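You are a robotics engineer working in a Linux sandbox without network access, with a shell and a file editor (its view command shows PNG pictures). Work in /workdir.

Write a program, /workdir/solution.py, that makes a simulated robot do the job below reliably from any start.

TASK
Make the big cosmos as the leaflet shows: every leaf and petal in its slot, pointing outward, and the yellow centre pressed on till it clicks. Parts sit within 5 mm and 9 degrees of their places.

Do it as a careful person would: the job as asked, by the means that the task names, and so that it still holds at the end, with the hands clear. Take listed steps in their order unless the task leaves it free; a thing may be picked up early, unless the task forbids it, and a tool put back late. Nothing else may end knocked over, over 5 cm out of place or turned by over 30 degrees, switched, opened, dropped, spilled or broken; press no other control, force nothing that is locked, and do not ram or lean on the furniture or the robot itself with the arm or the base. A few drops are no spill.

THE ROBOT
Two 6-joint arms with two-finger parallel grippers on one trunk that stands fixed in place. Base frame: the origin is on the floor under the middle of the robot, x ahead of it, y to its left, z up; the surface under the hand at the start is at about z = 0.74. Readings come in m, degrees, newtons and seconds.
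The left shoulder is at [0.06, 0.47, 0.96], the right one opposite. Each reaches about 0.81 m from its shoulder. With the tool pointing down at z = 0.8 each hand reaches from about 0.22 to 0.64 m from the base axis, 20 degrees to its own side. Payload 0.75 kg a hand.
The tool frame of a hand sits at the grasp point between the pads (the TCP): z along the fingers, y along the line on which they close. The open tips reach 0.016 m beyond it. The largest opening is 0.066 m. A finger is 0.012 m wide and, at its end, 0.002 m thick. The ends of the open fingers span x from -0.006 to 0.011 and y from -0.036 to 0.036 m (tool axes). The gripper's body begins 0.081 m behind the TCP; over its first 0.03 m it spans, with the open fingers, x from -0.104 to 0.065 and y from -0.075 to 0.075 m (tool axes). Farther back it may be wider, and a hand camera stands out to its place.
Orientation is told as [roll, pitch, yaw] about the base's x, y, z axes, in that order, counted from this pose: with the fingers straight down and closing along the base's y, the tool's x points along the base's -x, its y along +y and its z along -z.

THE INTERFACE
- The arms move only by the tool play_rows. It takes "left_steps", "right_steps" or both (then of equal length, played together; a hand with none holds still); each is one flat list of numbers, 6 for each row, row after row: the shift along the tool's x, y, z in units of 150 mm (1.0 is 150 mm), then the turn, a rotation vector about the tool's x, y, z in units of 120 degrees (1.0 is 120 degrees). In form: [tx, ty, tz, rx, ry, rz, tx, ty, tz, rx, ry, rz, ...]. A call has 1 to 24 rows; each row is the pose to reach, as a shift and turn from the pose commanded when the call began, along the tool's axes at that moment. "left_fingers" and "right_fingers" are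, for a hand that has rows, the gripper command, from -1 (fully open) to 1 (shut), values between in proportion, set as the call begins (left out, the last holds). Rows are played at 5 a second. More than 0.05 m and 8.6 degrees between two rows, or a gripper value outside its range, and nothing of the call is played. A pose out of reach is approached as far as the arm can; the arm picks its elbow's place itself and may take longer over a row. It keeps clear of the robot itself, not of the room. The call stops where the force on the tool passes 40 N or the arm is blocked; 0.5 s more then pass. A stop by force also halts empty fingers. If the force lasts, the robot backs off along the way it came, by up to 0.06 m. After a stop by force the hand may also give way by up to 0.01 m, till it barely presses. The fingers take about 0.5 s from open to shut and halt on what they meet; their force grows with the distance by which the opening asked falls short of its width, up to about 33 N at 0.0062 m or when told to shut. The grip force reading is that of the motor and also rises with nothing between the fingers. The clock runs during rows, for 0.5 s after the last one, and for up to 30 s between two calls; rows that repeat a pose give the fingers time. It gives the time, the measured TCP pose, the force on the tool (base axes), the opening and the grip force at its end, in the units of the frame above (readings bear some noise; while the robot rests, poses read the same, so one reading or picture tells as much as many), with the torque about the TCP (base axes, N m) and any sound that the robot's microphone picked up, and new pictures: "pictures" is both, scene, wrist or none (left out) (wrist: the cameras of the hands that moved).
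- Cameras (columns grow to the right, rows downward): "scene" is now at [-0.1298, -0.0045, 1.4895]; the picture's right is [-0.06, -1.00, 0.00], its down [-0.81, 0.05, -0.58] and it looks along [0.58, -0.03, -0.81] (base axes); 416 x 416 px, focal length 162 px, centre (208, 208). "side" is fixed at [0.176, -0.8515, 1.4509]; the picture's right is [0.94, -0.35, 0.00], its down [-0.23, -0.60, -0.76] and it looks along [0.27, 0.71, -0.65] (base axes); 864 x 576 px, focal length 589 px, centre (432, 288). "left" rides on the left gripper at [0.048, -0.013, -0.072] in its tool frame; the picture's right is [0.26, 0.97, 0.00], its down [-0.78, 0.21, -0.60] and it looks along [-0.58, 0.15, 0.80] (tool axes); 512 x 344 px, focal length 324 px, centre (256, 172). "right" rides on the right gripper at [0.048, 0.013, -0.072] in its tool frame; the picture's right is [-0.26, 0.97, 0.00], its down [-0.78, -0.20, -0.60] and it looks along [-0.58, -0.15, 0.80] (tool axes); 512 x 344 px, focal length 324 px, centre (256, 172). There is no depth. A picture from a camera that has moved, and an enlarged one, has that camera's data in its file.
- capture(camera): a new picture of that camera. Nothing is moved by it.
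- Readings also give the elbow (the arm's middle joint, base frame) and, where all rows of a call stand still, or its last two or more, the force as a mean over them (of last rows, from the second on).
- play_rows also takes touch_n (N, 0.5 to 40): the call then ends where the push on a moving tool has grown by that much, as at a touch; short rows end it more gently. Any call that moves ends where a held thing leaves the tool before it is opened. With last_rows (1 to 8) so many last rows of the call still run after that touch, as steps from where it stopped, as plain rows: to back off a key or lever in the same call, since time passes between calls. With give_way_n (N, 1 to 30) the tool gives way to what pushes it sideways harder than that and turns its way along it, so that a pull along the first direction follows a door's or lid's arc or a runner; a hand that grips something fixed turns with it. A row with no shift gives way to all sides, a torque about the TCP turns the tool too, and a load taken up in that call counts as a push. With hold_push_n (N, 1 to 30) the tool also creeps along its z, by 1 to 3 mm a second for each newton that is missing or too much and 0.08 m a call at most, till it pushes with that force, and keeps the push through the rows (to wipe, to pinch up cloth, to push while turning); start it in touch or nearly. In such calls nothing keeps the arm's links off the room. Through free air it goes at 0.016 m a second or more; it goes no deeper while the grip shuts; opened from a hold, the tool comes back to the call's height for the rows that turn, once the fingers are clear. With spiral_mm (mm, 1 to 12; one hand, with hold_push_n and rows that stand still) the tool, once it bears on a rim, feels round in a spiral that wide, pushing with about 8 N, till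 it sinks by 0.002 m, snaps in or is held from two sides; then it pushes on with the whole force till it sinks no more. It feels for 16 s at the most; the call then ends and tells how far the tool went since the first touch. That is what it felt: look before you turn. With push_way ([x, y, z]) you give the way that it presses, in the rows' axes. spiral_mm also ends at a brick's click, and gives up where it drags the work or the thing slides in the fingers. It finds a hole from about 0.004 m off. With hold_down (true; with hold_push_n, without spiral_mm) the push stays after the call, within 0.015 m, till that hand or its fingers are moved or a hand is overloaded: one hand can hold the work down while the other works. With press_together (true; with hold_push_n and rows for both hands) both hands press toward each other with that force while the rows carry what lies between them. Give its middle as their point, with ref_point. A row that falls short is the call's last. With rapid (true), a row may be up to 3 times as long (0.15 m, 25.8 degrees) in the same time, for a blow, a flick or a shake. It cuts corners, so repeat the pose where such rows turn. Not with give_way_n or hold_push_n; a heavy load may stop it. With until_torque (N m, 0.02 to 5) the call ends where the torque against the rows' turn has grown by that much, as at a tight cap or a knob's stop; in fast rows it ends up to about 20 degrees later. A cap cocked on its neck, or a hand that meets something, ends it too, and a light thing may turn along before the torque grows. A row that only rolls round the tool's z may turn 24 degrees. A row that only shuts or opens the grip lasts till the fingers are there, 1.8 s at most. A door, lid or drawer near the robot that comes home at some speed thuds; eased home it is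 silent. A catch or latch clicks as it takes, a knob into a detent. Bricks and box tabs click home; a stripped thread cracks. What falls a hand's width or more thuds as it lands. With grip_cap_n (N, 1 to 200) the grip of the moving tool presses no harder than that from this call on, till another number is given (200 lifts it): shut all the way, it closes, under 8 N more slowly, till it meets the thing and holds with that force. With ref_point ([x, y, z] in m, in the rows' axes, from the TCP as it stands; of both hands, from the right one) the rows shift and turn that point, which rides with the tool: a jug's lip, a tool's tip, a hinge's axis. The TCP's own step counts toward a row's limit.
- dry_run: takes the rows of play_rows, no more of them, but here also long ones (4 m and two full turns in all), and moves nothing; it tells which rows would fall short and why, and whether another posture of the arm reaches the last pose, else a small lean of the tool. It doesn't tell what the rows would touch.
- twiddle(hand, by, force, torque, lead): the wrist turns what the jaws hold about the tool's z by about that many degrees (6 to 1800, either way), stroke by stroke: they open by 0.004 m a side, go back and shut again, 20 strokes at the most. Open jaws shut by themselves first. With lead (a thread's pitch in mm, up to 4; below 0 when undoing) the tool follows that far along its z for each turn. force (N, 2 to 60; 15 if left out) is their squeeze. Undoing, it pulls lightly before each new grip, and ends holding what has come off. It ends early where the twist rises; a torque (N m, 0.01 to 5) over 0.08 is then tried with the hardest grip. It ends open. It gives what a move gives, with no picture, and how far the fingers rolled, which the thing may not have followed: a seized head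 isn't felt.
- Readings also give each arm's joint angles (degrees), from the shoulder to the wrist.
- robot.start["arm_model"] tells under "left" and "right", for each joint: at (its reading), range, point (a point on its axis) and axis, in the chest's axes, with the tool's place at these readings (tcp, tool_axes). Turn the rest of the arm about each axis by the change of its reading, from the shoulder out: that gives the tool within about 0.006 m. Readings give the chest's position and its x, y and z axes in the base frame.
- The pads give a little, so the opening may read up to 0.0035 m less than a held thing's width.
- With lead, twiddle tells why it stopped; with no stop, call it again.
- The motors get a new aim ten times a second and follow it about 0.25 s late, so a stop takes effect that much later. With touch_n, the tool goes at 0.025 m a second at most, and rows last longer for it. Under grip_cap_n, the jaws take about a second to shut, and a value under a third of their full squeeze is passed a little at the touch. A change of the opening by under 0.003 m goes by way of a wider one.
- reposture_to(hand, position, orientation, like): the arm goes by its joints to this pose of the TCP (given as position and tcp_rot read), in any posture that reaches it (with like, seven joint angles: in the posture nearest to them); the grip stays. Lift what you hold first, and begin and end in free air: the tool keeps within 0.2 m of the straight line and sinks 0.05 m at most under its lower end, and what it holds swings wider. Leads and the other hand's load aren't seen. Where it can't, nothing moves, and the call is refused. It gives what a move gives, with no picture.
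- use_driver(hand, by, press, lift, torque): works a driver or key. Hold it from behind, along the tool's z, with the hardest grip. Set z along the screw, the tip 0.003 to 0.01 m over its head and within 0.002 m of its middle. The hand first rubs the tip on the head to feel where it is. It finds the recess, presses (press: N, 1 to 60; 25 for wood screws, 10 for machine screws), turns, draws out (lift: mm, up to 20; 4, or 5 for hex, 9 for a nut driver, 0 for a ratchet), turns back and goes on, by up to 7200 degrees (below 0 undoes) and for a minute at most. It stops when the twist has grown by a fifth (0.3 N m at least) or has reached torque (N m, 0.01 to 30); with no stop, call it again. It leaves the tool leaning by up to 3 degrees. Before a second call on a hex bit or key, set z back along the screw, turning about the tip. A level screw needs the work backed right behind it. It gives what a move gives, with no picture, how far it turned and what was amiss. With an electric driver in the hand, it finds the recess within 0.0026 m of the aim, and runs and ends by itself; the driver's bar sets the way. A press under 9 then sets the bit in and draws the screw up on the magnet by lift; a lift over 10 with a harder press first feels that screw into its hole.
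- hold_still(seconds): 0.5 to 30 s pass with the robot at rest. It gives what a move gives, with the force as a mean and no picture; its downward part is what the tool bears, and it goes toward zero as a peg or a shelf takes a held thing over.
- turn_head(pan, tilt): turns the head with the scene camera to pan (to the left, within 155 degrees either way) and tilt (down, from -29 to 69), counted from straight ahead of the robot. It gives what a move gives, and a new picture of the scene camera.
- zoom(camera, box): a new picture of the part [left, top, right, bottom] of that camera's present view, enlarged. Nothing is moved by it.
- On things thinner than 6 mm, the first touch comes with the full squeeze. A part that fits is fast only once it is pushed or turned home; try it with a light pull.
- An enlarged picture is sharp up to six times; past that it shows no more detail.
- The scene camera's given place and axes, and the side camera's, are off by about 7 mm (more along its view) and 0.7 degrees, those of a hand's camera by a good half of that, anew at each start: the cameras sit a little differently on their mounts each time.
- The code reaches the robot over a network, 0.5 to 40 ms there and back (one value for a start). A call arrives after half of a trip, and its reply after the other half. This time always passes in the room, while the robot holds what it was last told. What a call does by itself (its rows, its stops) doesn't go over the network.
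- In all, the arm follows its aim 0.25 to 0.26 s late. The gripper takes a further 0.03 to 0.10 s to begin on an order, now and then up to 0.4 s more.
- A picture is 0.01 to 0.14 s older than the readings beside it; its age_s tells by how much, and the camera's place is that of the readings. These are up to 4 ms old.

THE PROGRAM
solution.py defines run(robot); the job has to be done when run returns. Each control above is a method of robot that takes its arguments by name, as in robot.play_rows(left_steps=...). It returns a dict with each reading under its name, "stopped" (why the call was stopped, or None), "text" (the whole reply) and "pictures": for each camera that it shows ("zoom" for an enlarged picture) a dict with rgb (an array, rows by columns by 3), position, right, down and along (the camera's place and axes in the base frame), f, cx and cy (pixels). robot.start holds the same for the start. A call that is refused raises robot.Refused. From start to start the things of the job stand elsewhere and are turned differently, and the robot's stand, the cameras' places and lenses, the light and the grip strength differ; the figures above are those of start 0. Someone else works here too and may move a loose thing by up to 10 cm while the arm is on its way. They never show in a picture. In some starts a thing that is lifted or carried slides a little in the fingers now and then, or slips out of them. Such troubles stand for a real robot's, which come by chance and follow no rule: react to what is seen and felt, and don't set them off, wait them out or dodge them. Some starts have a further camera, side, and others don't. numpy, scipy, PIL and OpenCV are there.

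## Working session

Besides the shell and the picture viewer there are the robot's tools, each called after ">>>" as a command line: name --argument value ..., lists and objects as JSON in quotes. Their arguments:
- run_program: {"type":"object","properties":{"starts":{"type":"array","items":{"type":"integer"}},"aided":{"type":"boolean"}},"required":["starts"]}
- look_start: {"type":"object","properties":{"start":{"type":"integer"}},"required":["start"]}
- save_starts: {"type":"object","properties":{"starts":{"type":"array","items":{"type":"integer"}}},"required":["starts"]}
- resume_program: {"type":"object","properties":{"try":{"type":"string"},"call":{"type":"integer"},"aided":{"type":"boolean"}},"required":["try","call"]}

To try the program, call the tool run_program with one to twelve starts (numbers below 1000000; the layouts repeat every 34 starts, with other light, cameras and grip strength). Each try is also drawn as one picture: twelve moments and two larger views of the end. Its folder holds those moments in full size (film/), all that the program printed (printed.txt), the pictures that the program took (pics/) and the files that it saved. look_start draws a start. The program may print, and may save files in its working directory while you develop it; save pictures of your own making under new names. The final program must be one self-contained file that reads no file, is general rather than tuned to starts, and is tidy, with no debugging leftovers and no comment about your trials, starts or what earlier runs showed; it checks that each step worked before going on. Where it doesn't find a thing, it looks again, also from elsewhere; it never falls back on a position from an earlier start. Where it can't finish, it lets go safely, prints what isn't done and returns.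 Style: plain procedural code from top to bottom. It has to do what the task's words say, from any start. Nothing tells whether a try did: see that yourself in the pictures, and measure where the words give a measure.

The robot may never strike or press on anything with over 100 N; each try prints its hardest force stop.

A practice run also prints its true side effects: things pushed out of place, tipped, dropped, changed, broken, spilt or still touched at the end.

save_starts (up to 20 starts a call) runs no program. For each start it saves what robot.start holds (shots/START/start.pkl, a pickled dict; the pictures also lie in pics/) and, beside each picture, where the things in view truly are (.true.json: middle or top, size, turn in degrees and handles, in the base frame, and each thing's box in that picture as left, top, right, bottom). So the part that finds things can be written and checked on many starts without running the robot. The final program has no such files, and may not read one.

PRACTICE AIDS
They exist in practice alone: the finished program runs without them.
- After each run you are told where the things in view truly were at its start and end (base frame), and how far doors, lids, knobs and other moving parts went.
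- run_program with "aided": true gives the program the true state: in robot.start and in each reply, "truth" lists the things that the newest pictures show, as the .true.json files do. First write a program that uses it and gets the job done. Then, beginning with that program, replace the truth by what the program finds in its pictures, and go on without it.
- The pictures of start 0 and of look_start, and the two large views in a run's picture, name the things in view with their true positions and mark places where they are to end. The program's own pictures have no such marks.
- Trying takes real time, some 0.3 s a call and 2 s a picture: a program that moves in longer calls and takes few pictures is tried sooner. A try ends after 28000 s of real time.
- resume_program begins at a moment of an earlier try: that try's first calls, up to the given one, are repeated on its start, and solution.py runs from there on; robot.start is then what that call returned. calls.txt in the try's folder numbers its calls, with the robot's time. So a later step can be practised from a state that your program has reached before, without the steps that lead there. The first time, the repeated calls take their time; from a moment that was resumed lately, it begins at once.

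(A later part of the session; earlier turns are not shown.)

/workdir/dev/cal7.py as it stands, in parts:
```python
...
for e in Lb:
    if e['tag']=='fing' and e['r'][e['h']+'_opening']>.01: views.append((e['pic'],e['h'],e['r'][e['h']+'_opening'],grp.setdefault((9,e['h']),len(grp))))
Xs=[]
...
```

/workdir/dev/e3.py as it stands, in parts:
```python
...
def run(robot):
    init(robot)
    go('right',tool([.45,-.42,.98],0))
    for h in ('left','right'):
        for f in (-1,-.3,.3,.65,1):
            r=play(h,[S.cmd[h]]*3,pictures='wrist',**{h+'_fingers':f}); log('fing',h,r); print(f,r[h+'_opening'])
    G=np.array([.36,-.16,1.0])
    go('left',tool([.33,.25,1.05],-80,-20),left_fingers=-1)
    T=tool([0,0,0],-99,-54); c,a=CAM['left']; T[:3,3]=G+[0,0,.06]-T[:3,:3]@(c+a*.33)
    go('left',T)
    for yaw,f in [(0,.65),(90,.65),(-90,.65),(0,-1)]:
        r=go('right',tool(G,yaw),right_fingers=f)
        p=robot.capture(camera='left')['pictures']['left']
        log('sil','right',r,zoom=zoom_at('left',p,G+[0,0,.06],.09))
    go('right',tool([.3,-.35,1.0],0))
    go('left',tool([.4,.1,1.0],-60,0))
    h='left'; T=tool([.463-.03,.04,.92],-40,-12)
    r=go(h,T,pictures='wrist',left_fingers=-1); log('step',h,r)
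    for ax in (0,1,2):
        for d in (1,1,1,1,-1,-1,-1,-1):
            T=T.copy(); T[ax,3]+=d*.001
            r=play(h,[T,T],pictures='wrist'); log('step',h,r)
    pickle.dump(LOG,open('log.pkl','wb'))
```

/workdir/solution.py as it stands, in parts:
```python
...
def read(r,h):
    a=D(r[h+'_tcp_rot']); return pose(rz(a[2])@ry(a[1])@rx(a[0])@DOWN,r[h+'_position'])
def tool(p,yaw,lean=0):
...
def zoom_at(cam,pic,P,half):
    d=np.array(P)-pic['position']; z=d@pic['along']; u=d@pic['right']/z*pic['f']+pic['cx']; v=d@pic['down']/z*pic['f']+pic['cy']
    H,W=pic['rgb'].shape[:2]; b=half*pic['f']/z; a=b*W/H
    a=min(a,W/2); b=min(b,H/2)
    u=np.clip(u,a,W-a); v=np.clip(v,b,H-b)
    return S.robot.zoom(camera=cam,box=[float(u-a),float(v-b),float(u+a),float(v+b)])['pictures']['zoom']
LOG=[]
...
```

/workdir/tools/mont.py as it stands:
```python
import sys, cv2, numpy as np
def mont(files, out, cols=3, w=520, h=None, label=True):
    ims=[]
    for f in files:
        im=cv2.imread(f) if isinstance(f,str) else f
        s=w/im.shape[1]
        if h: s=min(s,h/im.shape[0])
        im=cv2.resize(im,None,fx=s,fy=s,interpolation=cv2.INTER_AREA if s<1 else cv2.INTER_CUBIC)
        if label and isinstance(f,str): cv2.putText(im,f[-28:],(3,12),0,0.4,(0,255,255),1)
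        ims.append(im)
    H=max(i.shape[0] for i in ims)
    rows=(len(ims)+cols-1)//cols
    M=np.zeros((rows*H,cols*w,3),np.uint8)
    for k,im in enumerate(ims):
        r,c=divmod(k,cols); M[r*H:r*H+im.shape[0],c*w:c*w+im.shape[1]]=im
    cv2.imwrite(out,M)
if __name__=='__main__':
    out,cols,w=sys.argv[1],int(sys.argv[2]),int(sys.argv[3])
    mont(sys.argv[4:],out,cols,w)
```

View /workdir/tmp/a.png

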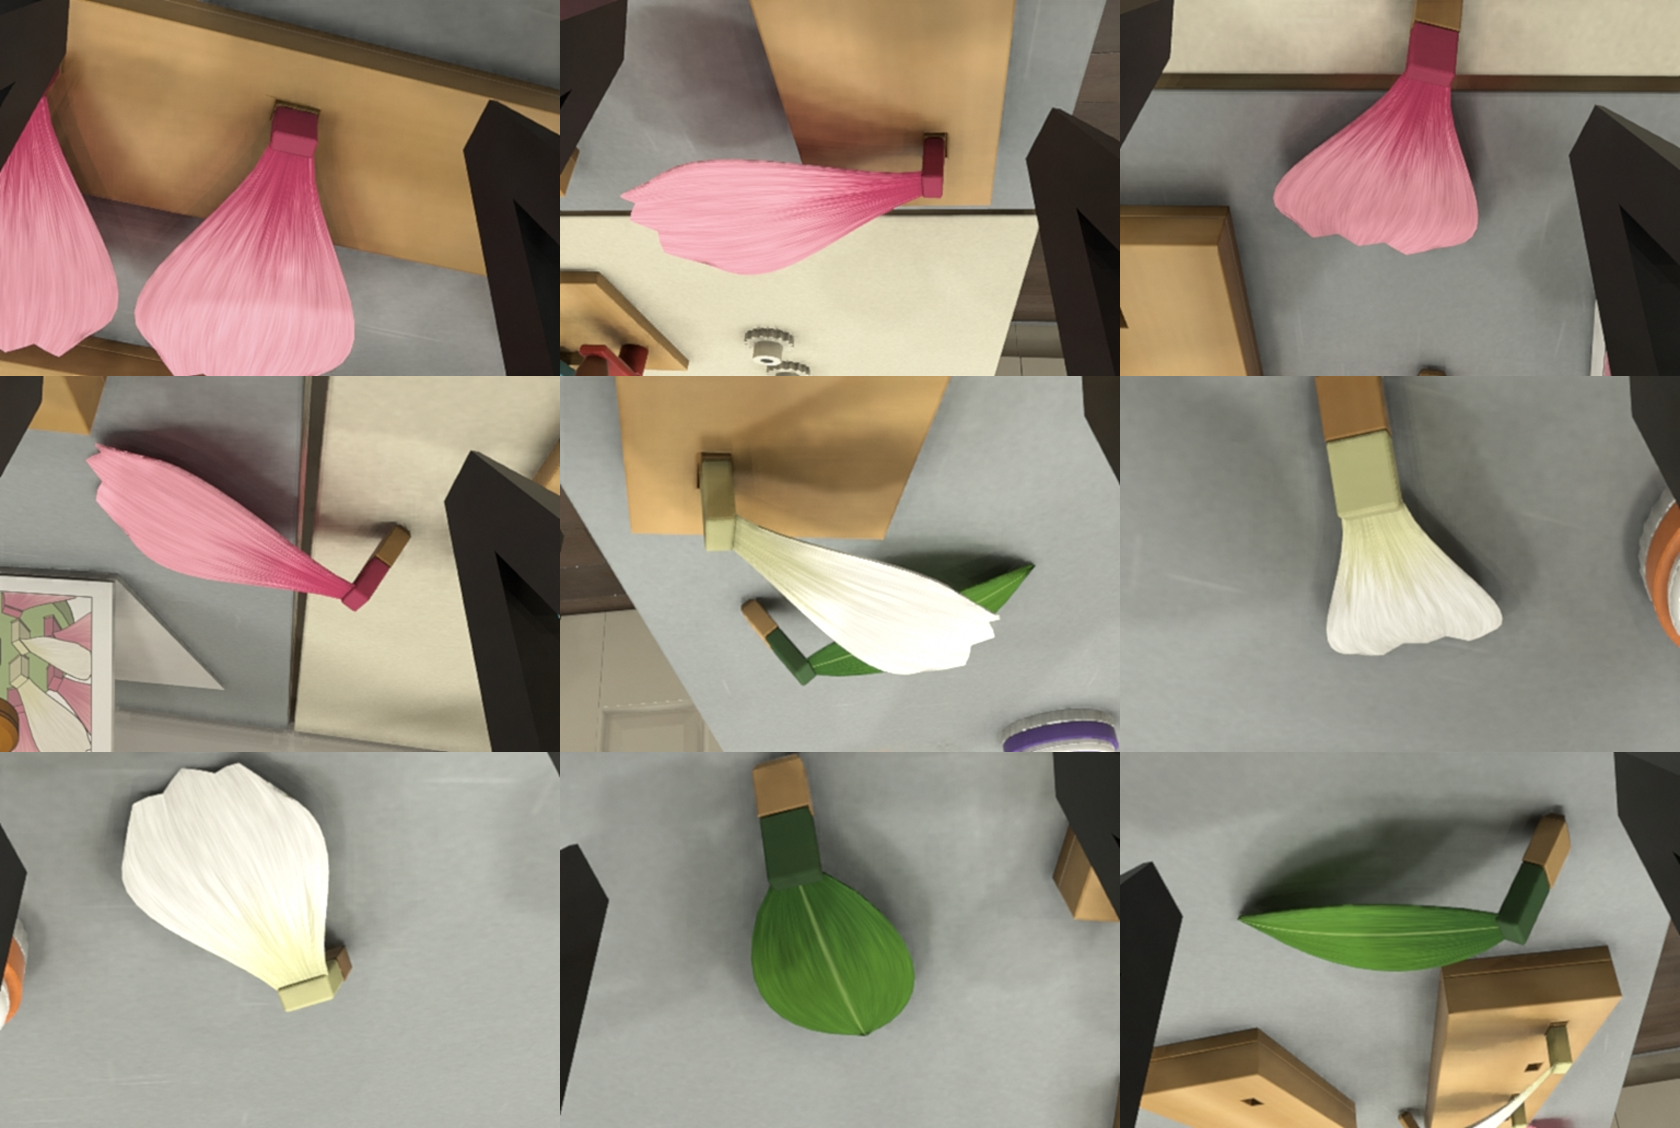

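```bash
mkdir -p /workdir/src; cd /workdir; cat > src/a_geom.py <<'E'
from types import SimpleNamespace as Record

import cv2
import numpy as np
from scipy import ndimage
from scipy.spatial.transform import Rotation

MM = 0.001
DEG = np.pi / 180
TABLE = 0.74
UP = np.array([0.0, 0.0, 1.0])
DOWN = np.diag([-1.0, 1.0, -1.0, 1.0])
RANDOM = np.random.default_rng(0)


# ---------------------------------------------------------------- poses (4 x 4, stackable)

def shift(x=0.0, y=0.0, z=0.0):
    x, y, z = np.broadcast_arrays(x, y, z)
    T = np.tile(np.eye(4), x.shape + (1, 1))
    T[..., :3, 3] = np.stack([x, y, z], -1)
    return T


def turn(axis, angle):
    i, j = {"x": (1, 2), "y": (2, 0), "z": (0, 1)}[axis]
    T = np.tile(np.eye(4), np.shape(angle) + (1, 1))
    T[..., i, i] = T[..., j, j] = np.cos(angle)
    T[..., j, i], T[..., i, j] = np.sin(angle), -np.sin(angle)
    return T


def inv(T):
    return np.linalg.inv(T)


def carry(T, points):
    """Points (n x 3) as the pose or poses T carry them."""
    return points @ np.swapaxes(T[..., :3, :3], -1, -2) + T[..., None, :3, 3]


def nudged(T, step):
    """T shifted by step[:3] and turned about its own origin by step[3:], in the outer axes."""
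    step = np.asarray(step, float)
    out = np.broadcast_to(T, np.broadcast_shapes(T.shape, step.shape[:-1] + (4, 4))).copy()
    out[..., :3, 3] += step[..., :3]
    if step.shape[-1] == 6:
        out[..., :3, :3] = Rotation.from_rotvec(step[..., 3:]).as_matrix() @ out[..., :3, :3]
    return out


def gap(A, B):
    """The step that nudges A onto B."""
    return np.r_[B[:3, 3] - A[:3, 3], Rotation.from_matrix(B[:3, :3] @ A[:3, :3].T).as_rotvec()]


def norm(v):
    return np.linalg.norm(v, axis=-1)


def grid(*axes):
    return [a.ravel() for a in np.meshgrid(*axes, indexing="ij")]


def heading(T):
    """Direction of a part's blade on the table, taken from its crosswise axis."""
    return np.arctan2(-T[..., 0, 1], T[..., 1, 1])


# ---------------------------------------------------------------- arm kinematics

UPPER, BEND, FORE, WRIST = np.hypot(0.0595, 0.3), np.arctan2(0.0595, 0.3), 0.3, 0.1998
JOINT_LOW = np.array([-170, -95, 14, -120, 15, -172]) * DEG
JOINT_HIGH = np.array([170, 68, 170, 120, 122, 172]) * DEG


def wrist_of(arm, T):
    return T[..., :3, 3] - WRIST * T[..., :3, 2] - arm.shoulder


def arm_frame(wrist):
    """The first three joint angles for a wrist place, and the forearm's axes."""
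    elbow = np.arccos(np.clip((norm(wrist) ** 2 - UPPER ** 2 - FORE ** 2) / (2 * UPPER * FORE), -1, 1))
    waist = np.arctan2(wrist[..., 1], wrist[..., 0])
    lift = (np.arctan2(norm(wrist[..., :2]), wrist[..., 2]) - BEND
            - np.arctan2(FORE * np.sin(elbow), UPPER + FORE * np.cos(elbow)))
    return [waist, lift, elbow + BEND], turn("z", waist) @ turn("y", lift + elbow + BEND)


def joints_for(arm, T):
    first, forearm = arm_frame(wrist_of(arm, T))
    M = np.swapaxes(forearm, -1, -2) @ T
    return np.stack(first + [np.arctan2(M[..., 1, 2], M[..., 0, 2]), np.arccos(np.clip(M[..., 2, 2], -1, 1)),
                             np.arctan2(M[..., 2, 1], -M[..., 2, 0])], -1)


def tool_at(arm, wrist, last):
    """The tool's pose for a wrist place and the last three joint angles."""
    T = arm_frame(wrist)[1] @ turn("z", last[..., 0]) @ turn("y", last[..., 1]) @ turn("z", last[..., 2])
    T[..., :3, 3] = arm.shoulder + wrist + WRIST * T[..., :3, 2]
    return T


def reachable(arm, T):
    q = joints_for(arm, T)
    return ((q > JOINT_LOW) & (q < JOINT_HIGH)).all(-1)
E
cat > src/b_model.py <<'E'


# ---------------------------------------------------------------- shapes

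# A part has its origin under its tab, z along the tab and x toward the blade.
HALF_X, HALF_Y, CHAMFER, TAB, COLLAR = 2.7 * MM, 5.7 * MM, 1.2 * MM, 14 * MM, 30 * MM
RIMS = {  # one half of each blade's rim, in mm
    "large": [(2.7, 6.3, 28.5), (10.2, 9.4, 31.2), (17.9, 13.8, 33.5), (25.6, 18.6, 35.7), (33.3, 23.7, 38.1),
              (40.9, 28.3, 40.6), (48.8, 31.9, 42.9), (56.5, 32.8, 44.9), (63.6, 30.5, 46.1), (70.9, 25, 46),
              (80, 18.6, 46.5), (82.9, 16.7, 46.4), (82.7, 8.5, 43.4), (87.7, 0, 44.7)],
    "small": [(3.1, 6.8, 29.9), (7.3, 8.3, 34.3), (11.2, 10.2, 38.4), (15.6, 12.7, 40.5), (20.2, 15, 42.1),
              (24.7, 17.3, 44.4), (29.4, 19.3, 47.2), (33.9, 20.3, 50.4), (38, 19.5, 53), (42.2, 16.9, 54),
              (47, 13.1, 54.2), (52, 6.3, 55.8), (50.3, 2.9, 55.4), (53, 0, 53.9)],
    "leaf": [(2.8, 7.2, 29.5), (9.6, 13.2, 33.8), (17.3, 17.2, 38), (24.9, 20, 41.9), (32.3, 20.9, 45.2),
             (39.6, 20.5, 48), (47, 18.8, 50.4), (54.2, 16, 52), (62, 11.7, 53.3), (69.6, 6.5, 53.6), (77.1, 0, 54)]}
RIMS = {kind: np.array(rim) * MM for kind, rim in RIMS.items()}
LYING = {"large": 27 * DEG, "small": 47 * DEG, "leaf": 34 * DEG}  # tilt when resting on tab and blade tip

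# The stand has its origin in the middle of the green disc's top.
DISC_R, DISC_H, BOSS_R, BOSS_H, PEG_R, PEG_H = 54 * MM, 14 * MM, 8 * MM, 17 * MM, 4 * MM, 29 * MM
BASE_R, BASE_TOP, STAND_H = 75 * MM, -95 * MM, 123 * MM
SLOT_X, SLOT_Y = 3.2 * MM, 6.2 * MM
SLOTS = {"leaf": turn("z", np.array([-20, -160]) * DEG) @ shift(66 * MM, 0, BASE_TOP),
         "large": turn("z", np.arange(0, 360, 45) * DEG) @ shift(45 * MM),
         "small": turn("z", np.arange(18, 360, 72) * DEG) @ shift(25 * MM)}

PAD = np.array([3.4, 0, 17]) * MM  # middle of the fingertips in the tool frame


def segments(pieces):
    """Sample points and their tangents along straight pieces (from, to, count)."""
    points, tangents = [], []
    for a, b, count in pieces:
        a, b = np.array(a), np.array(b)
        points.append(a + np.outer((np.arange(count) + 0.5) / count * 0.9 + 0.05, b - a))
        tangents.append(np.tile((b - a) / norm(b - a), (count, 1)))
    return np.vstack(points), np.vstack(tangents)


def finger_edges(opening):
    corners = np.array([(7.96, 0.24, 17.38), (-1.23, 0.1, 17.13), (-12.17, 3.08, -14),
                        (8.58, 2.48, 16.59), (14.88, 15.42, -14)]) * MM + [0, opening / 2, 0]
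    return segments([(c[i], c[j], count) for c in (corners, corners * [1, -1, 1])
                     for i, j, count in ((0, 1, 4), (1, 2, 12), (3, 4, 10))])


def part_edges(kind, eye, with_tab=True):
    """The edges of a part that show from the place eye."""
    corners = [(HALF_X, HALF_Y), (-HALF_X, HALF_Y), (-HALF_X, -HALF_Y), (HALF_X, -HALF_Y)]
    facing = [eye[1] > HALF_Y, eye[0] < -HALF_X, eye[1] < -HALF_Y, eye[0] > HALF_X]
    pieces = []
    for i, (c, d) in enumerate(zip(corners, corners[1:] + corners[:1])):
        if facing[i] != facing[i - 1]:
            pieces.append(((*c, TAB + MM), (*c, COLLAR - MM), 6))
            if with_tab:
                pieces.append(((*c, CHAMFER + MM), (*c, TAB - MM), 6))
        if facing[i]:
            pieces.append(((*c, TAB), (*d, TAB), 5))
            if with_tab:
                pieces.append(((*c, CHAMFER), (*d, CHAMFER), 5))
        elif i != 3:
            pieces.append(((*c, COLLAR), (*d, COLLAR), 4))
    for rim in (RIMS[kind], RIMS[kind] * [1, -1, 1]):
        pieces += [(a, b, 3) for a, b in zip(rim, rim[1:])]
    return segments(pieces)


def blade_points(kind, across, wider=0.0):
    rim = RIMS[kind][1:-1] + [0, wider, 0]
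    return np.vstack([rim * [1, share, 1] for share in across])


def arc(radius, z, angles):
    c, s = np.cos(angles), np.sin(angles)
    return np.c_[radius * c, radius * s, z + 0 * c], np.c_[-s, c, 0 * c]


def slot_edges(slots):
    points, tangents = segments(
        [((s * SLOT_X, -4.5 * MM, 0), (s * SLOT_X, 4.5 * MM, 0), 5) for s in (1, -1)]
        + [((-2 * MM, s * SLOT_Y, 0), (2 * MM, s * SLOT_Y, 0), 3) for s in (1, -1)])
    return carry(slots, points).reshape(-1, 3), (tangents @ np.swapaxes(slots[:, :3, :3], 1, 2)).reshape(-1, 3)
E
cat > src/c_vision.py <<'E'


# ---------------------------------------------------------------- pictures

def soft(x):
    return 0.5 + 0.5 * np.tanh(x)


def make_view(picture, mend=np.eye(4), white=None):
    """A picture with its camera pose and its colours as logarithms relative to the grey table."""
    u, _, v = np.linalg.svd(np.c_[picture["right"], picture["down"], picture["along"]])
    T = shift(*picture["position"])
    T[:3, :3] = u @ v
    rgb = cv2.GaussianBlur(picture["rgb"].astype("f4"), (0, 0), 0.7)
    log = np.log(rgb + 6)
    if white is None:
        pixels = log[::3, ::3].reshape(-1, 3)
        pixels = pixels[pixels.mean(1) > 4.1]
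        white = np.zeros(3)
        for spread in (0.35, 0.15, 0.08):
            white = np.median(pixels[np.ptp(pixels - white, axis=1) < spread], axis=0)
    log = (log - white).astype("f4")
    return Record(T=T @ mend, f=picture["f"], centre=np.array([picture["cx"], picture["cy"]]), white=white, rgb=rgb,
                  red=log[..., 0] - log[..., 1], blue=log[..., 2] - log[..., 1], light=log.mean(2), maps={})


def project(view, points):
    q = (points - view.T[:3, 3]) @ view.T[:3, :3]
    return q[..., :2] / np.maximum(q[..., 2:], 0.01) * view.f + view.centre


def cast(view, pixels, z):
    """Where the rays of these pixels meet the height z."""
    rays = np.c_[(pixels - view.centre) / view.f, np.ones(len(pixels))] @ view.T[:3, :3].T
    return view.T[:3, 3] + rays * ((z - view.T[2, 3]) / np.minimum(rays[:, 2], -0.05))[:, None]


def sample(image, pixels, outside=0.0):
    flat = (pixels.reshape(-1, 2) - 0.5).astype("f4")
    count = len(flat)
    flat = np.vstack([flat, np.zeros((-count % 1024, 2), "f4")]).reshape(-1, 1024, 2)
    out = cv2.remap(image, flat, None, cv2.INTER_LINEAR, borderMode=cv2.BORDER_CONSTANT, borderValue=(outside,) * 3)
    return out.reshape(-1, *image.shape[2:])[:count].reshape(pixels.shape[:-1] + image.shape[2:])


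def colour(view, name):
    """How well each pixel fits a material, from 0 to 1."""
    if name not in view.maps:
        red, blue, light = view.red, view.blue, view.light
        if name == "large":
            fit = soft((red - 0.19) / 0.04) * soft((blue - 0.1 * red + 0.07) / 0.05) * soft((light + 1.5) / 0.2)
        elif name == "leaf":
            fit = soft((-red - 0.14) / 0.05) * soft((-blue - 0.2) / 0.08)
        elif name == "wood":
            fit = soft((red - 0.12) / 0.04) * soft((-blue - 0.2) / 0.05) * soft((blue + 1.0) / 0.1)
        elif name == "centre":
            fit = soft((red - 0.08) / 0.05) * soft((0.55 - red) / 0.05) * soft((-blue - 1.0) / 0.15)
        elif name == "pale":
            fit = soft((0.11 - abs(red)) / 0.03) * soft((-blue - 0.17) / 0.05) * soft((blue + 0.75) / 0.1)
        elif name == "grey":
            fit = soft((0.1 - abs(red)) / 0.03) * soft((0.11 - abs(blue)) / 0.03) * soft((light + 1.0) / 0.1)
        else:
            ground = np.zeros_like(light)
            for _ in range(2):
                table = colour(view, "grey") * (light < ground + 0.2)
                ground = wide_blur(table * light) / (wide_blur(table) + 0.02)
            fit = soft((light - ground - 0.17) / 0.06) * soft((0.12 - abs(red)) / 0.03) * soft((blue + 0.6) / 0.1)
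        view.maps[name] = fit.astype("f4")
    return view.maps[name]


def wide_blur(image):
    small = cv2.resize(image.astype("f4"), None, fx=1 / 8, fy=1 / 8, interpolation=cv2.INTER_AREA)
    return cv2.resize(cv2.GaussianBlur(small, (0, 0), 4), image.shape[::-1])


def contrast(view):
    if "contrast" not in view.maps:
        view.maps["contrast"] = np.dstack([view.red, view.blue, 0.6 * view.light])
    return view.maps["contrast"]


# ---------------------------------------------------------------- fitting a shape to edges

def find_edges(view, image, points, tangents, reach):
    """For each point, the strongest edge across its tangent within reach (pixels)."""
    at = project(view, points)
    along = project(view, points + 1e-4 * tangents) - at
    normal = along[:, ::-1] * [1, -1] / (norm(along)[:, None] + 1e-12)
    steps = np.arange(-4 * np.ceil(reach) - 8, 4 * np.ceil(reach) + 9) / 4
    profile = sample(image, at[:, None] + normal[:, None] * steps[:, None], np.nan)
    profile = profile.reshape(len(at), len(steps), -1)
    strength = np.nan_to_num(norm(profile[:, 8:] - profile[:, :-8]))
    steps = steps[4:-4]
    peak = (strength[:, 1:-1] >= strength[:, 2:]) & (strength[:, 1:-1] >= strength[:, :-2])
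    best = (peak * np.sqrt(strength[:, 1:-1]) * np.exp(-0.5 * (steps[1:-1] / reach) ** 2)).argmax(1) + 1
    rows = np.arange(len(at))
    near = np.clip(best[:, None] + np.arange(-3, 4), 0, len(steps) - 1)
    weight = np.maximum(strength[rows[:, None], near] - 0.8 * strength[rows, best][:, None], 0) + 1e-9
    offset = (weight * steps[near]).sum(1) / weight.sum(1)
    found = peak[rows, best - 1] & (strength[rows, best] > 0.04) & np.isfinite(profile).all((1, 2))
    return at + normal * offset[:, None], normal, found


def fit_edges(views, edges, T, spread, reaches, image=contrast, prior=None):
    """Move the pose T till edges(view, T) lie on edges of the pictures.

    spread tells how far the pose may be from prior along and about its own axes, reaches how far (m) each round
    looks. Gives the pose and the share of the edge points that were met.
    """
    prior = T if prior is None else prior
    share = 0.0
    for reach in reaches:
        matches = []
        for view in views:
            points, tangents = edges(view, T)
            if len(points):
                scale = view.f / np.median(norm(carry(T, points) - view.T[:3, 3]))
                pixels = max(reach * scale, 1.5)
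                target, normal, found = find_edges(view, image(view), carry(T, points), tangents @ T[:3, :3].T, pixels)
                matches.append((view, points, target, normal, found, pixels / 3))
        if not matches:
            return T, 0.0
        for _ in range(3):
            tries = T @ nudged(np.eye(4), np.vstack([np.zeros(6), 1e-5 * np.eye(6)]))
            miss = np.hstack([((project(view, carry(tries, points)) - target) * normal).sum(-1) / noise + 1e3 * ~found
                              for view, points, target, normal, found, noise in matches])
            slope = (miss[1:] - miss[0]) / 1e-5
            weight = (miss[0] < 500) / (1 + miss[0] ** 2) ** 1.5
            pull = np.diag(1 / np.asarray(spread) ** 2)
            step = np.linalg.solve((slope * weight) @ slope.T + pull,
                                   pull @ gap(np.eye(4), inv(T) @ prior) - (slope * weight) @ miss[0])
            T = T @ nudged(np.eye(4), step)
        share = float((abs(miss[0]) < 1.5).mean())
    return T, share


def spread_of(mm, degrees):
    return np.r_[np.broadcast_to(mm, 3) * MM, np.broadcast_to(degrees, 3) * DEG]


# ---------------------------------------------------------------- finding parts by their colours

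STALK = {"large": "large", "small": "pale", "leaf": "leaf"}
HEAD = shift(0, 0, COLLAR)


def part_score(view, kind, poses):
    """How well the colours of the picture fit a part at each of these poses (about 1 at best)."""
    def mean_of(name, points, outside=0.0):
        return sample(colour(view, name), project(view, carry(poses, points)), outside).mean(-1)

    tip = RIMS[kind][-1]
    ring = np.vstack([blade_points(kind, (1, -1), 5 * MM), tip + np.array([(5, 0, 0), (4, 8, 0), (4, -8, 0)]) * MM])
    collar = np.array([(0, y, z) for y in (-3, 3) for z in (18, 23, 28)]) * MM
    beside = np.array([(0, y, z) for y in (-10, 10) for z in (8, 16, 24)]) * MM
    return (0.75 * (mean_of(kind, blade_points(kind, (-0.8, -0.3, 0.3, 0.8))) - 0.8 * mean_of(kind, ring))
            + 0.25 * (mean_of(STALK[kind], collar) - mean_of(STALK[kind], beside))
            + 0.1 * mean_of("wood", collar - [0, 0, 15 * MM]))


def polish(score, T, spread, rounds=7, count=160):
    """Climb score(poses) from the pose T by ever smaller random steps."""
    for k in range(rounds):
        steps = RANDOM.normal(size=(count, 6)) * spread * 0.72 ** k
        steps[0] = 0
        poses = nudged(T, steps)
        scores = score(poses)
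        T = poses[scores.argmax()]
    return T, float(scores.max())


def resting_poses(kind):
    """How a part can rest, with the middle of its blade over the origin."""
    lying = LYING[kind]
    tilts = np.array([4 * DEG, lying, lying - 13 * DEG, lying + 12 * DEG])
    poses = shift(0, 0, TABLE + np.array([6, 2, 2, 21]) * MM) @ turn("y", tilts)
    middle = carry(poses, blade_points(kind, (0,))).mean(1)
    return shift(-middle[:, 0]) @ poses, middle[:, 2]


def find_parts(view, kind, near=None, within=np.inf, most=12):
    """The poses that fit a part of this kind best, with their scores."""
    fit = cv2.erode(colour(view, kind), np.ones((3, 3), "u1"))
    pixels = np.argwhere(fit[::2, ::2] > 0.6)[:, ::-1] * 2 + 0.5
    poses = []
    for rest, height in zip(*resting_poses(kind)):
        places = np.unique(np.round(cast(view, pixels, height)[:, :2] / 0.008), axis=0) * 0.008
        keep = (places[:, 0] > 0.2) & (places[:, 0] < 0.8) & (abs(places[:, 1]) < 0.72)
        if near is not None:
            keep &= norm(places - near[:2]) < within
        places = places[keep]
        poses.append((shift(places[:, :1], places[:, 1:]) @ turn("z", np.arange(0, 360, 15) * DEG) @ rest).reshape(-1, 4, 4))
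    poses = np.concatenate(poses)
    if not len(poses):
        return []
    scores = np.hstack([part_score(view, kind, chunk) for chunk in np.array_split(poses, len(poses) // 8000 + 1)])
    middle = shift(*blade_points(kind, (0,)).mean(0))
    places = (poses @ middle)[:, :3, 3]
    found = []
    while len(found) < most and scores.max() > 0.3:
        close = norm(project(view, places) - project(view, places[scores.argmax()])) \
            < 0.028 * view.f / norm(places[scores.argmax()] - view.T[:3, 3])
        tries = []
        for _ in range(4):
            best = np.where(close, scores, -1).argmax()
            if close[best] and scores[best] > 0.25:
                tries.append(polish(lambda T: part_score(view, kind, T @ inv(middle)), poses[best] @ middle,
                                    spread_of(3, (3, 3, 7))))
                scores[close & (norm((poses - poses[best])[:, :3, 0]) < 0.4)] = -1
        scores[close] = -1
        T, score = max(tries, key=lambda t: t[1])
        found.append((T @ inv(middle), score))
    return sorted(found, key=lambda t: -t[1])
E
cat > src/d_motion.py <<'E'


# ---------------------------------------------------------------- moving the arms

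REACH = 0.598
SAFE_HEIGHT = 0.94


def reading(arm):
    roll, pitch, yaw = np.array(arm.reply[arm.name + "_tcp_rot"]) * DEG
    return shift(*arm.reply[arm.name + "_position"]) @ turn("z", yaw) @ turn("y", pitch) @ turn("x", roll) @ DOWN


def opening_of(arm):
    return arm.reply[arm.name + "_opening"]


def make_arm(robot, name):
    """An arm, with its camera's place mended by how the fingers show in its picture."""
    side = 1 if name == "left" else -1
    arm = Record(robot=robot, name=name, side=side, shoulder=np.array([0.06, 0.47 * side, 0.96]), reply=robot.start,
                 sag=np.zeros(6), load=np.zeros((0, 3)), mend=np.eye(4), white=None)
    arm.aim = shift(*reading(arm)[:3, 3]) @ DOWN
    view = make_view(robot.start["pictures"][name])
    told = view.T = inv(reading(arm)) @ view.T
    dark = np.clip(view.rgb.mean(2), 35, 110) / 150
    tool, _ = fit_edges([view], lambda *_: finger_edges(opening_of(arm)), np.eye(4), spread_of(3, 0.3),
                        np.array([9, 8, 5, 3, 1.5, 1, 0.6, 0.6]) * MM, lambda _: dark)
    arm.mend, arm.mount = inv(told) @ inv(tool) @ told, inv(tool) @ told
    return arm


def play(arm, poses, opening=None, **options):
    """Command the tool through these poses. Tells whether it was not stopped."""
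    if opening is not None:
        options[arm.name + "_fingers"] = float(np.clip(1 - opening / 0.033, -1, 1))
    for first in range(0, len(poses), 24):
        chunk = poses[first:first + 24]
        rows = [gap(np.eye(4), inv(arm.aim) @ T) / np.repeat([0.15, 120 * DEG], 3) for T in chunk]
        arm.reply = arm.robot.play_rows(**{arm.name + "_steps": np.ravel(rows).tolist()}, **options)
        arm.aim = chunk[-1]
        if arm.reply["stopped"]:
            arm.aim = nudged(reading(arm), arm.sag)
            return False
    return True


def line(A, B, stride=0.03):
    step = gap(A, B)
    count = int(max(norm(step[:3]) / stride, norm(step[3:]) / (7 * DEG))) + 1
    return list(nudged(A, np.outer(np.arange(1, count + 1) / count, step)))


def glide(arm, T, stride=0.03, learn=0.0, **options):
    """Go straight to T, allowing for the arm's sag, and learn that share of what is still missing."""
    free = play(arm, line(arm.aim, nudged(T, arm.sag), stride), **options)
    missing = gap(reading(arm), T)
    if free:
        arm.sag = np.clip(arm.sag + learn * missing, -spread_of(30, 8), spread_of(30, 8))
    return missing


HAND_CORNERS = np.vstack([np.c_[tuple(grid(*box))] for box in (
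    ((-2, 9), (-36, 36), (17,)), ((-20, 27), (-75, 75), (-68,)), ((-114,), (-25, 25), (-92, -135)),
    ((68,), (-28, 28), (-68, -94)), ((-45, 45), (-45, 45), (-230,)))]) * MM


def travel(arm, T, height=SAFE_HEIGHT, **options):
    """Go up, across with the hand and its load above that height, and down to T."""
    ends = np.stack([arm.aim, nudged(T, arm.sag)])
    wrists, q = wrist_of(arm, ends), joints_for(arm, ends)
    share = np.linspace(0, 1, 120)[:, None]
    waist, radius, z = (np.c_[q[:, 0], norm(wrists[:, :2]), wrists[:, 2]].T @ np.c_[1 - share, share].T)
    last = (1 - share) * q[0, 3:] + share * q[1, 3:]

    def poses(waist, radius, z, last):
        radius = np.minimum(radius, np.sqrt(max(REACH, *norm(wrists)) ** 2 - z ** 2))
        return tool_at(arm, np.c_[radius * np.cos(waist), radius * np.sin(waist), z], last)

    lowest = carry(poses(waist, radius, z, last), np.vstack([HAND_CORNERS, arm.load]))[..., 2].min(1)
    high = poses(waist, radius, z + np.maximum(height - lowest, 0), last)
    rows = []
    for leg in (rise(arm, ends[0], high[0]), high, rise(arm, ends[1], high[-1])[::-1]):
        previous = rows[-1] if rows else arm.aim
        for pose, following in zip(leg, [*leg[1:], None]):
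            step = None if following is None else gap(previous, following)
            if step is None or norm(step[:3]) > 0.04 or norm(step[3:]) > 7.8 * DEG:
                rows += line(previous, pose, 0.045) if norm(gap(previous, pose)) > 1e-4 else []
                previous = pose
    return play(arm, rows + [ends[1]], **options)


def rise(arm, low, high):
    """Poses from low up to high, drawn toward the shoulder where the arm is too short for a straight way."""
    poses = nudged(low, np.outer(np.linspace(0, 1, 40), gap(low, high)))
    return poses


def look(arm, point=None, half=None):
    """A view from the hand's camera, enlarged round a point if one is given."""
    if point is None:
        picture = arm.robot.capture(camera=arm.name)["pictures"][arm.name]
    else:
        lens = arm.robot.start["pictures"][arm.name]
        camera = Record(T=reading(arm) @ arm.mount, f=lens["f"], centre=np.array([lens["cx"], lens["cy"]]))
        picture = enlarge(arm.robot, arm.name, camera, lens["rgb"].shape, point, half)
    view = make_view(picture, arm.mend)
    view.tool, view.opening = view.T @ inv(arm.mount), opening_of(arm)
    return view


def enlarge(robot, name, camera, shape, point, half):
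    size = np.array(shape[1::-1], float)
    reach = size / 2 * np.clip(half * camera.f / norm(point - camera.T[:3, 3]) / (size[1] / 2), 1 / 6, 1)
    middle = np.clip(project(camera, point), reach, size - reach)
    return robot.zoom(camera=name, box=np.r_[middle - reach, middle + reach].tolist())["pictures"]["zoom"]


def park(arm):
    waist = 40 * DEG * arm.side
    travel(arm, shift(*arm.shoulder) @ turn("z", waist) @ shift(0.3, 0, 0.03) @ DOWN)
E
cat > dev/dbg.py <<'E'


import pickle, time
np.set_printoptions(precision=1, suppress=True, linewidth=170)
LOG = []
KIND = {"large petal": "large", "small petal": "small", "crepe leaf": "leaf"}
def show(step): return np.r_[step[:3] / MM, step[3:] / DEG].round(1)
def true_pose(t):
    if t["name"] == "flower stand": return shift(t["centre"][0], t["centre"][1], TABLE + STAND_H) @ turn("z", t["yaw"] * DEG)
    return shift(*t["centre"]) @ turn("z", t["yaw"] * DEG) @ turn("y", t["tilt"] * DEG) @ shift(-(t["size"][0] / 2 - HALF_X), 0, -t["size"][2] / 2)
def save(name="log.pkl"): pickle.dump(LOG, open(name, "wb"))
_make_view = make_view
def make_view(picture, mend=np.eye(4), white=None):
    v = _make_view(picture, mend, white); v.picture, v.mend = picture, mend
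    return v
def keep(tag, view, **more):
    LOG.append(dict(tag=tag, picture=view.picture, mend=view.mend, tool=getattr(view, "tool", None), opening=getattr(view, "opening", None), **more))
def paint(view, sets, k=1.5):
    im = cv2.resize(view.picture["rgb"][..., ::-1], None, fx=k, fy=k, interpolation=cv2.INTER_CUBIC)
    for P, c in zip(sets, [(255, 0, 0), (0, 255, 255), (0, 0, 255), (0, 255, 0), (255, 255, 0)] * 9):
        for u in project(view, P) * k: cv2.circle(im, (int(u[0]), int(u[1])), 1, c, -1)
    return im
def outline(view, kind, T): return carry(T, part_edges(kind, (inv(T) @ view.T)[:3, 3])[0])
E
cat > dev/e5.py <<'E'


def run(robot):
    arms = [make_arm(robot, n) for n in ("left", "right")]
    for a in arms: park(a)
    r = robot.capture(camera="scene"); wide = r["pictures"]["scene"]; view = make_view(wide); truth = r["truth"]
    if isinstance(truth, dict): truth = truth["things"]
    keep("scene", view, truth=truth)
    for y in (0.5, 0.17, -0.17, -0.5):
        keep("tile", make_view(enlarge(robot, "scene", view, wide["rgb"].shape, np.array([0.47, y, TABLE]), 0.22)), truth=truth)
    todo = [t for t in truth if t["name"] in KIND]
    for a in arms:
        seen = 0
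        for t in todo:
            P = true_pose(t); kind = KIND[t["name"]]
            if P[1, 3] * a.side < 0 or (t["tilt"] < 6 and kind == "large" and RANDOM.random() < .6): continue
            th = np.array([-15, -25, -5, -35, 5]) * DEG
            G = P @ shift(0, 0, 0.02) @ turn("y", th) @ DOWN @ shift(*-PAD)
            G = nudged(G, [0, 0, 0.06]); ok = reachable(a, G) & (norm(wrist_of(a, G)) < .595)
            S = [true_pose(s) for s in truth if s["name"] == "flower stand"][0]
            if not ok.any() or norm(P[:2, 3] - S[:2, 3]) < .17 or P[0,3] > .6: continue
            travel(a, G[ok.argmax()])
            keep("part", look(a), kind=kind, P=P, hand=a.name)
        park(a)
    save()
E
cat > mk.sh <<'E'
#!/bin/bash
# usage: mk.sh experiment.py : builds solution.py from src + debug helpers + experiment
cd /workdir; cat src/*.py dev/dbg.py "$@" > solution.py; python -m py_compile solution.py
E
chmod +x mk.sh; ./mk.sh dev/e5.py
cat > dev/off.py <<'E'
import glob,sys
sys.path.insert(0,'/workdir/tools')
from mont import mont
for f in sorted(glob.glob('/workdir/src/*.py'))+['/workdir/dev/dbg.py']: exec(compile(open(f).read(),f,'exec'))
def load(path):
    L=pickle.load(open(path,'rb'))
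    return L
def view_of(e):
    v=make_view(e['picture'],e['mend']); v.tool=e['tool']; v.opening=e['opening']; return v
E
python - <<'E'
exec(open('/workdir/dev/off.py').read())
for s in (0,3,8,15):
    d=pickle.load(open(f'/workdir/shots/{s}/start.pkl','rb'))
    class R: 
        start=d
        def play_rows(self,**k):
            rows=np.reshape([v for n,v in k.items() if n.endswith('steps')][0],(-1,6)); print(len(rows),end=' '); return dict(d,stopped=None)
    for n in('left','right'):
        a=make_arm(R(),n); print(s,n,show(gap(np.eye(4),a.mend))); park(a)
E
```

```text
0 left [-4.  -3.7 -5.9 -0.2  0.1  0. ]
19 0 right [ 2.8  1.5  4.3 -0.1 -0.   0.3]
16 3 left [ 2.1  3.9  4.4 -0.2  0.2  0.3]
18 3 right [ 1.7  0.2  5.5 -0.   0.1  0.4]
15 8 left [-4.  -4.8 -1.5  0.2  0.1 -0.4]
19 8 right [ 0.4  0.3 -0.5  0.1 -0.   0.1]
16 15 left [-2.7 -1.6  4.5 -0.   0.1 -0.2]
20 15 right [-0.1 -3.2  6.1  0.2  0.1  0.1]
16 
```

>>> run_program --starts '[3,8,14,15]' --aided true

```text
start 3: the program ran to its end; ended at 62 s after 27 calls; force stops 0; side effects: none; picture: runs/008_start3/film.png
truly, at the start (base frame, m): flower stand middle [0.484, 0.022, 0.816], turned -89.0 degrees; large petal middle [0.336, 0.47, 0.742], turned 37.0 degrees; large petal middle [0.343, 0.31, 0.767], turned 3.0 degrees; large petal middle [0.347, 0.24, 0.767], turned 3.0 degrees; large petal middle [0.339, -0.019, 0.742], turned -113.0 degrees; large petal middle [0.597, 0.363, 0.742], turned 3.0 degrees; large petal middle [0.484, 0.32, 0.767], turned 0.0 degrees; large petal middle [0.484, 0.25, 0.767], turned 0.0 degrees; large petal middle [0.485, 0.157, 0.752], turned 172.0 degrees; small petal middle [0.298, -0.137, 0.752], turned -73.0 degrees; small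 petal middle [0.45, -0.11, 0.742], turned 13.0 degrees; small petal middle [0.619, -0.112, 0.742], turned -15.0 degrees; small petal middle [0.591, -0.208, 0.742], turned -55.0 degrees; small petal middle [0.554, -0.283, 0.742], turned 121.0 degrees; crepe leaf middle [0.451, -0.241, 0.77], turned -11.0 degrees; crepe leaf middle [0.563, -0.44, 0.742], turned -78.0 degrees
truly, at the end (base frame, m): flower stand middle [0.484, 0.022, 0.816], turned -89.0 degrees; large petal middle [0.336, 0.47, 0.742], turned 37.0 degrees; large petal middle [0.343, 0.31, 0.767], turned 3.0 degrees; large petal middle [0.347, 0.24, 0.767], turned 3.0 degrees; large petal middle [0.339, -0.019, 0.742], turned -113.0 degrees; large petal middle [0.597, 0.363, 0.742], turned 3.0 degrees; large petal middle [0.484, 0.32, 0.767], turned 0.0 degrees; large petal middle [0.484, 0.25, 0.767], turned 0.0 degrees; large petal middle [0.485, 0.157, 0.752], turned 172.0 degrees; small petal middle [0.298, -0.137, 0.752], turned -73.0 degrees; small petal middle [0.45, -0.11, 0.742], turned 13.0 degrees; small petal middle [0.619, -0.112, 0.742], turned -15.0 degrees; small petal middle [0.591, -0.208, 0.742], turned -55.0 degrees; small petal middle [0.554, -0.283, 0.742], turned 121.0 degrees; crepe leaf middle [0.451, -0.241, 0.77], turned -11.0 degrees; crepe leaf middle [0.563, -0.44, 0.742], turned -78.0 degrees

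start 8: the program ran to its end; ended at 72 s after 29 calls; force stops 0; side effects: none; picture: runs/008_start8/film.png
truly, at the start (base frame, m): flower stand middle [0.552, -0.008, 0.816], turned -176.0 degrees; large petal middle [0.389, 0.368, 0.767], turned 5.0 degrees; large petal middle [0.395, 0.298, 0.767], turned 5.0 degrees; large petal middle [0.402, 0.228, 0.767], turned 5.0 degrees; large petal middle [0.364, 0.107, 0.752], turned 113.0 degrees; large petal middle [0.555, 0.356, 0.767], turned 5.0 degrees; large petal middle [0.561, 0.286, 0.767], turned 5.0 degrees; large petal middle [0.568, 0.217, 0.767], turned 5.0 degrees; large petal middle [0.574, 0.147, 0.767], turned 5.0 degrees; small petal middle [0.412, -0.266, 0.752], turned 106.0 degrees; small petal middle [0.316, -0.378, 0.742], turned -77.0 degrees; small petal middle [0.413, -0.053, 0.742], turned -61.0 degrees; small petal middle [0.392, -0.35, 0.772], turned 0.0 degrees; small petal middle [0.41, -0.513, 0.742], turned 170.0 degrees; crepe leaf middle [0.679, -0.286, 0.742], turned 64.0 degrees; crepe leaf middle [0.561, -0.14, 0.742], turned 159.0 degrees
truly, at the end (base frame, m): flower stand middle [0.552, -0.008, 0.816], turned -176.0 degrees; large petal middle [0.389, 0.368, 0.767], turned 5.0 degrees; large petal middle [0.395, 0.298, 0.767], turned 5.0 degrees; large petal middle [0.402, 0.228, 0.767], turned 5.0 degrees; large petal middle [0.364, 0.107, 0.752], turned 113.0 degrees; large petal middle [0.555, 0.356, 0.767], turned 5.0 degrees; large petal middle [0.561, 0.286, 0.767], turned 5.0 degrees; large petal middle [0.568, 0.217, 0.767], turned 5.0 degrees; large petal middle [0.574, 0.147, 0.767], turned 5.0 degrees; small petal middle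 [0.412, -0.266, 0.752], turned 106.0 degrees; small petal middle [0.316, -0.378, 0.742], turned -77.0 degrees; small petal middle [0.413, -0.053, 0.742], turned -61.0 degrees; small petal middle [0.392, -0.35, 0.772], turned 0.0 degrees; small petal middle [0.41, -0.513, 0.742], turned 170.0 degrees; crepe leaf middle [0.679, -0.286, 0.742], turned 64.0 degrees; crepe leaf middle [0.561, -0.14, 0.742], turned 159.0 degrees

start 14: the program ran to its end; ended at 70 s after 30 calls; force stops 0; side effects: none; picture: runs/008_start14/film.png
truly, at the start (base frame, m): flower stand middle [0.506, -0.035, 0.816], turned -6.0 degrees; large petal middle [0.294, 0.381, 0.743], turned 76.0 degrees; large petal middle [0.355, 0.272, 0.767], turned -1.0 degrees; large petal middle [0.354, 0.202, 0.767], turned -1.0 degrees; large petal middle [0.353, 0.132, 0.767], turned -1.0 degrees; large petal middle [0.562, 0.343, 0.767], turned -15.0 degrees; large petal middle [0.544, 0.275, 0.767], turned -15.0 degrees; large petal middle [0.311, 0.027, 0.742], turned -93.0 degrees; large petal middle [0.508, 0.14, 0.767], turned -15.0 degrees; small petal middle [0.457, -0.165, 0.742], turned 130.0 degrees; small petal middle [0.35, -0.246, 0.772], turned 3.0 degrees; small petal middle [0.353, -0.296, 0.772], turned 3.0 degrees; small petal middle [0.568, -0.46, 0.742], turned -168.0 degrees; small petal middle [0.69, -0.25, 0.742], turned 19.0 degrees; crepe leaf middle [0.348, -0.097, 0.742], turned -84.0 degrees; crepe leaf middle [0.333, -0.49, 0.742], turned 147.0 degrees
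truly, at the end (base frame, m): flower stand middle [0.506, -0.035, 0.816], turned -6.0 degrees; large petal middle [0.294, 0.381, 0.743], turned 76.0 degrees; large petal middle [0.355, 0.272, 0.767], turned -1.0 degrees; large petal middle [0.354, 0.202, 0.767], turned -1.0 degrees; large petal middle [0.353, 0.132, 0.767], turned -1.0 degrees; large petal middle [0.562, 0.343, 0.767], turned -15.0 degrees; large petal middle [0.544, 0.275, 0.767], turned -15.0 degrees; large petal middle [0.311, 0.027, 0.742], turned -93.0 degrees; large petal middle [0.508, 0.14, 0.767], turned -15.0 degrees; small petal middle [0.457, -0.165, 0.742], turned 130.0 degrees; small petal middle [0.35, -0.246, 0.772], turned 3.0 degrees; small petal middle [0.353, -0.296, 0.772], turned 3.0 degrees; small petal middle [0.568, -0.46, 0.742], turned -168.0 degrees; small petal middle [0.69, -0.25, 0.742], turned 19.0 degrees; crepe leaf middle [0.348, -0.097, 0.742], turned -84.0 degrees; crepe leaf middle [0.333, -0.49, 0.742], turned 147.0 degrees

start 15: the program ran to its end; ended at 63 s after 26 calls; force stops 0; side effects: none; picture: runs/008_start15/film.png
truly, at the start (base frame, m): flower stand middle [0.613, -0.051, 0.816], turned -111.0 degrees; large petal middle [0.457, 0.357, 0.767], turned 1.0 degrees; large petal middle [0.458, 0.287, 0.767], turned 1.0 degrees; large petal middle [0.459, 0.217, 0.767], turned 1.0 degrees; large petal middle [0.46, 0.147, 0.767], turned 1.0 degrees; large petal middle [0.67, 0.383, 0.742], turned -55.0 degrees; large petal middle [0.732, 0.257, 0.742], turned -86.0 degrees; large petal middle [0.444, 0.001, 0.742], turned -119.0 degrees; large petal middle [0.598, 0.142, 0.767], turned 0.0 degrees; small petal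 middle [0.461, -0.412, 0.744], turned 86.0 degrees; small petal middle [0.671, -0.53, 0.742], turned -70.0 degrees; small petal middle [0.457, -0.096, 0.742], turned 106.0 degrees; small petal middle [0.414, -0.329, 0.752], turned 14.0 degrees; small petal middle [0.519, -0.541, 0.742], turned -64.0 degrees; crepe leaf middle [0.647, -0.202, 0.742], turned 82.0 degrees; crepe leaf middle [0.596, -0.383, 0.744], turned 98.0 degrees
truly, at the end (base frame, m): flower stand middle [0.675, 0.012, 0.816], turned -112.0 degrees; large petal middle [0.457, 0.357, 0.767], turned 1.0 degrees; large petal middle [0.458, 0.287, 0.767], turned 1.0 degrees; large petal middle [0.459, 0.217, 0.767], turned 1.0 degrees; large petal middle [0.46, 0.147, 0.767], turned 1.0 degrees; large petal middle [0.67, 0.383, 0.742], turned -55.0 degrees; large petal middle [0.732, 0.257, 0.742], turned -86.0 degrees; large petal middle [0.444, 0.001, 0.742], turned -119.0 degrees; large petal middle [0.598, 0.142, 0.767], turned 0.0 degrees; small petal middle [0.461, -0.412, 0.744], turned 86.0 degrees; small petal middle [0.671, -0.53, 0.742], turned -70.0 degrees; small petal middle [0.457, -0.096, 0.742], turned 106.0 degrees; small petal middle [0.414, -0.329, 0.752], turned 14.0 degrees; small petal middle [0.519, -0.541, 0.742], turned -64.0 degrees; crepe leaf middle [0.647, -0.202, 0.742], turned 82.0 degrees; crepe leaf middle [0.596, -0.383, 0.744], turned 98.0 degrees
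```

```bash
ls /workdir/runs
```

```text
002_start1
003_start0
004_start1
005_start9
006_start9
007_start12
007_start9
008_start14
008_start15
008_start3
008_start8
```

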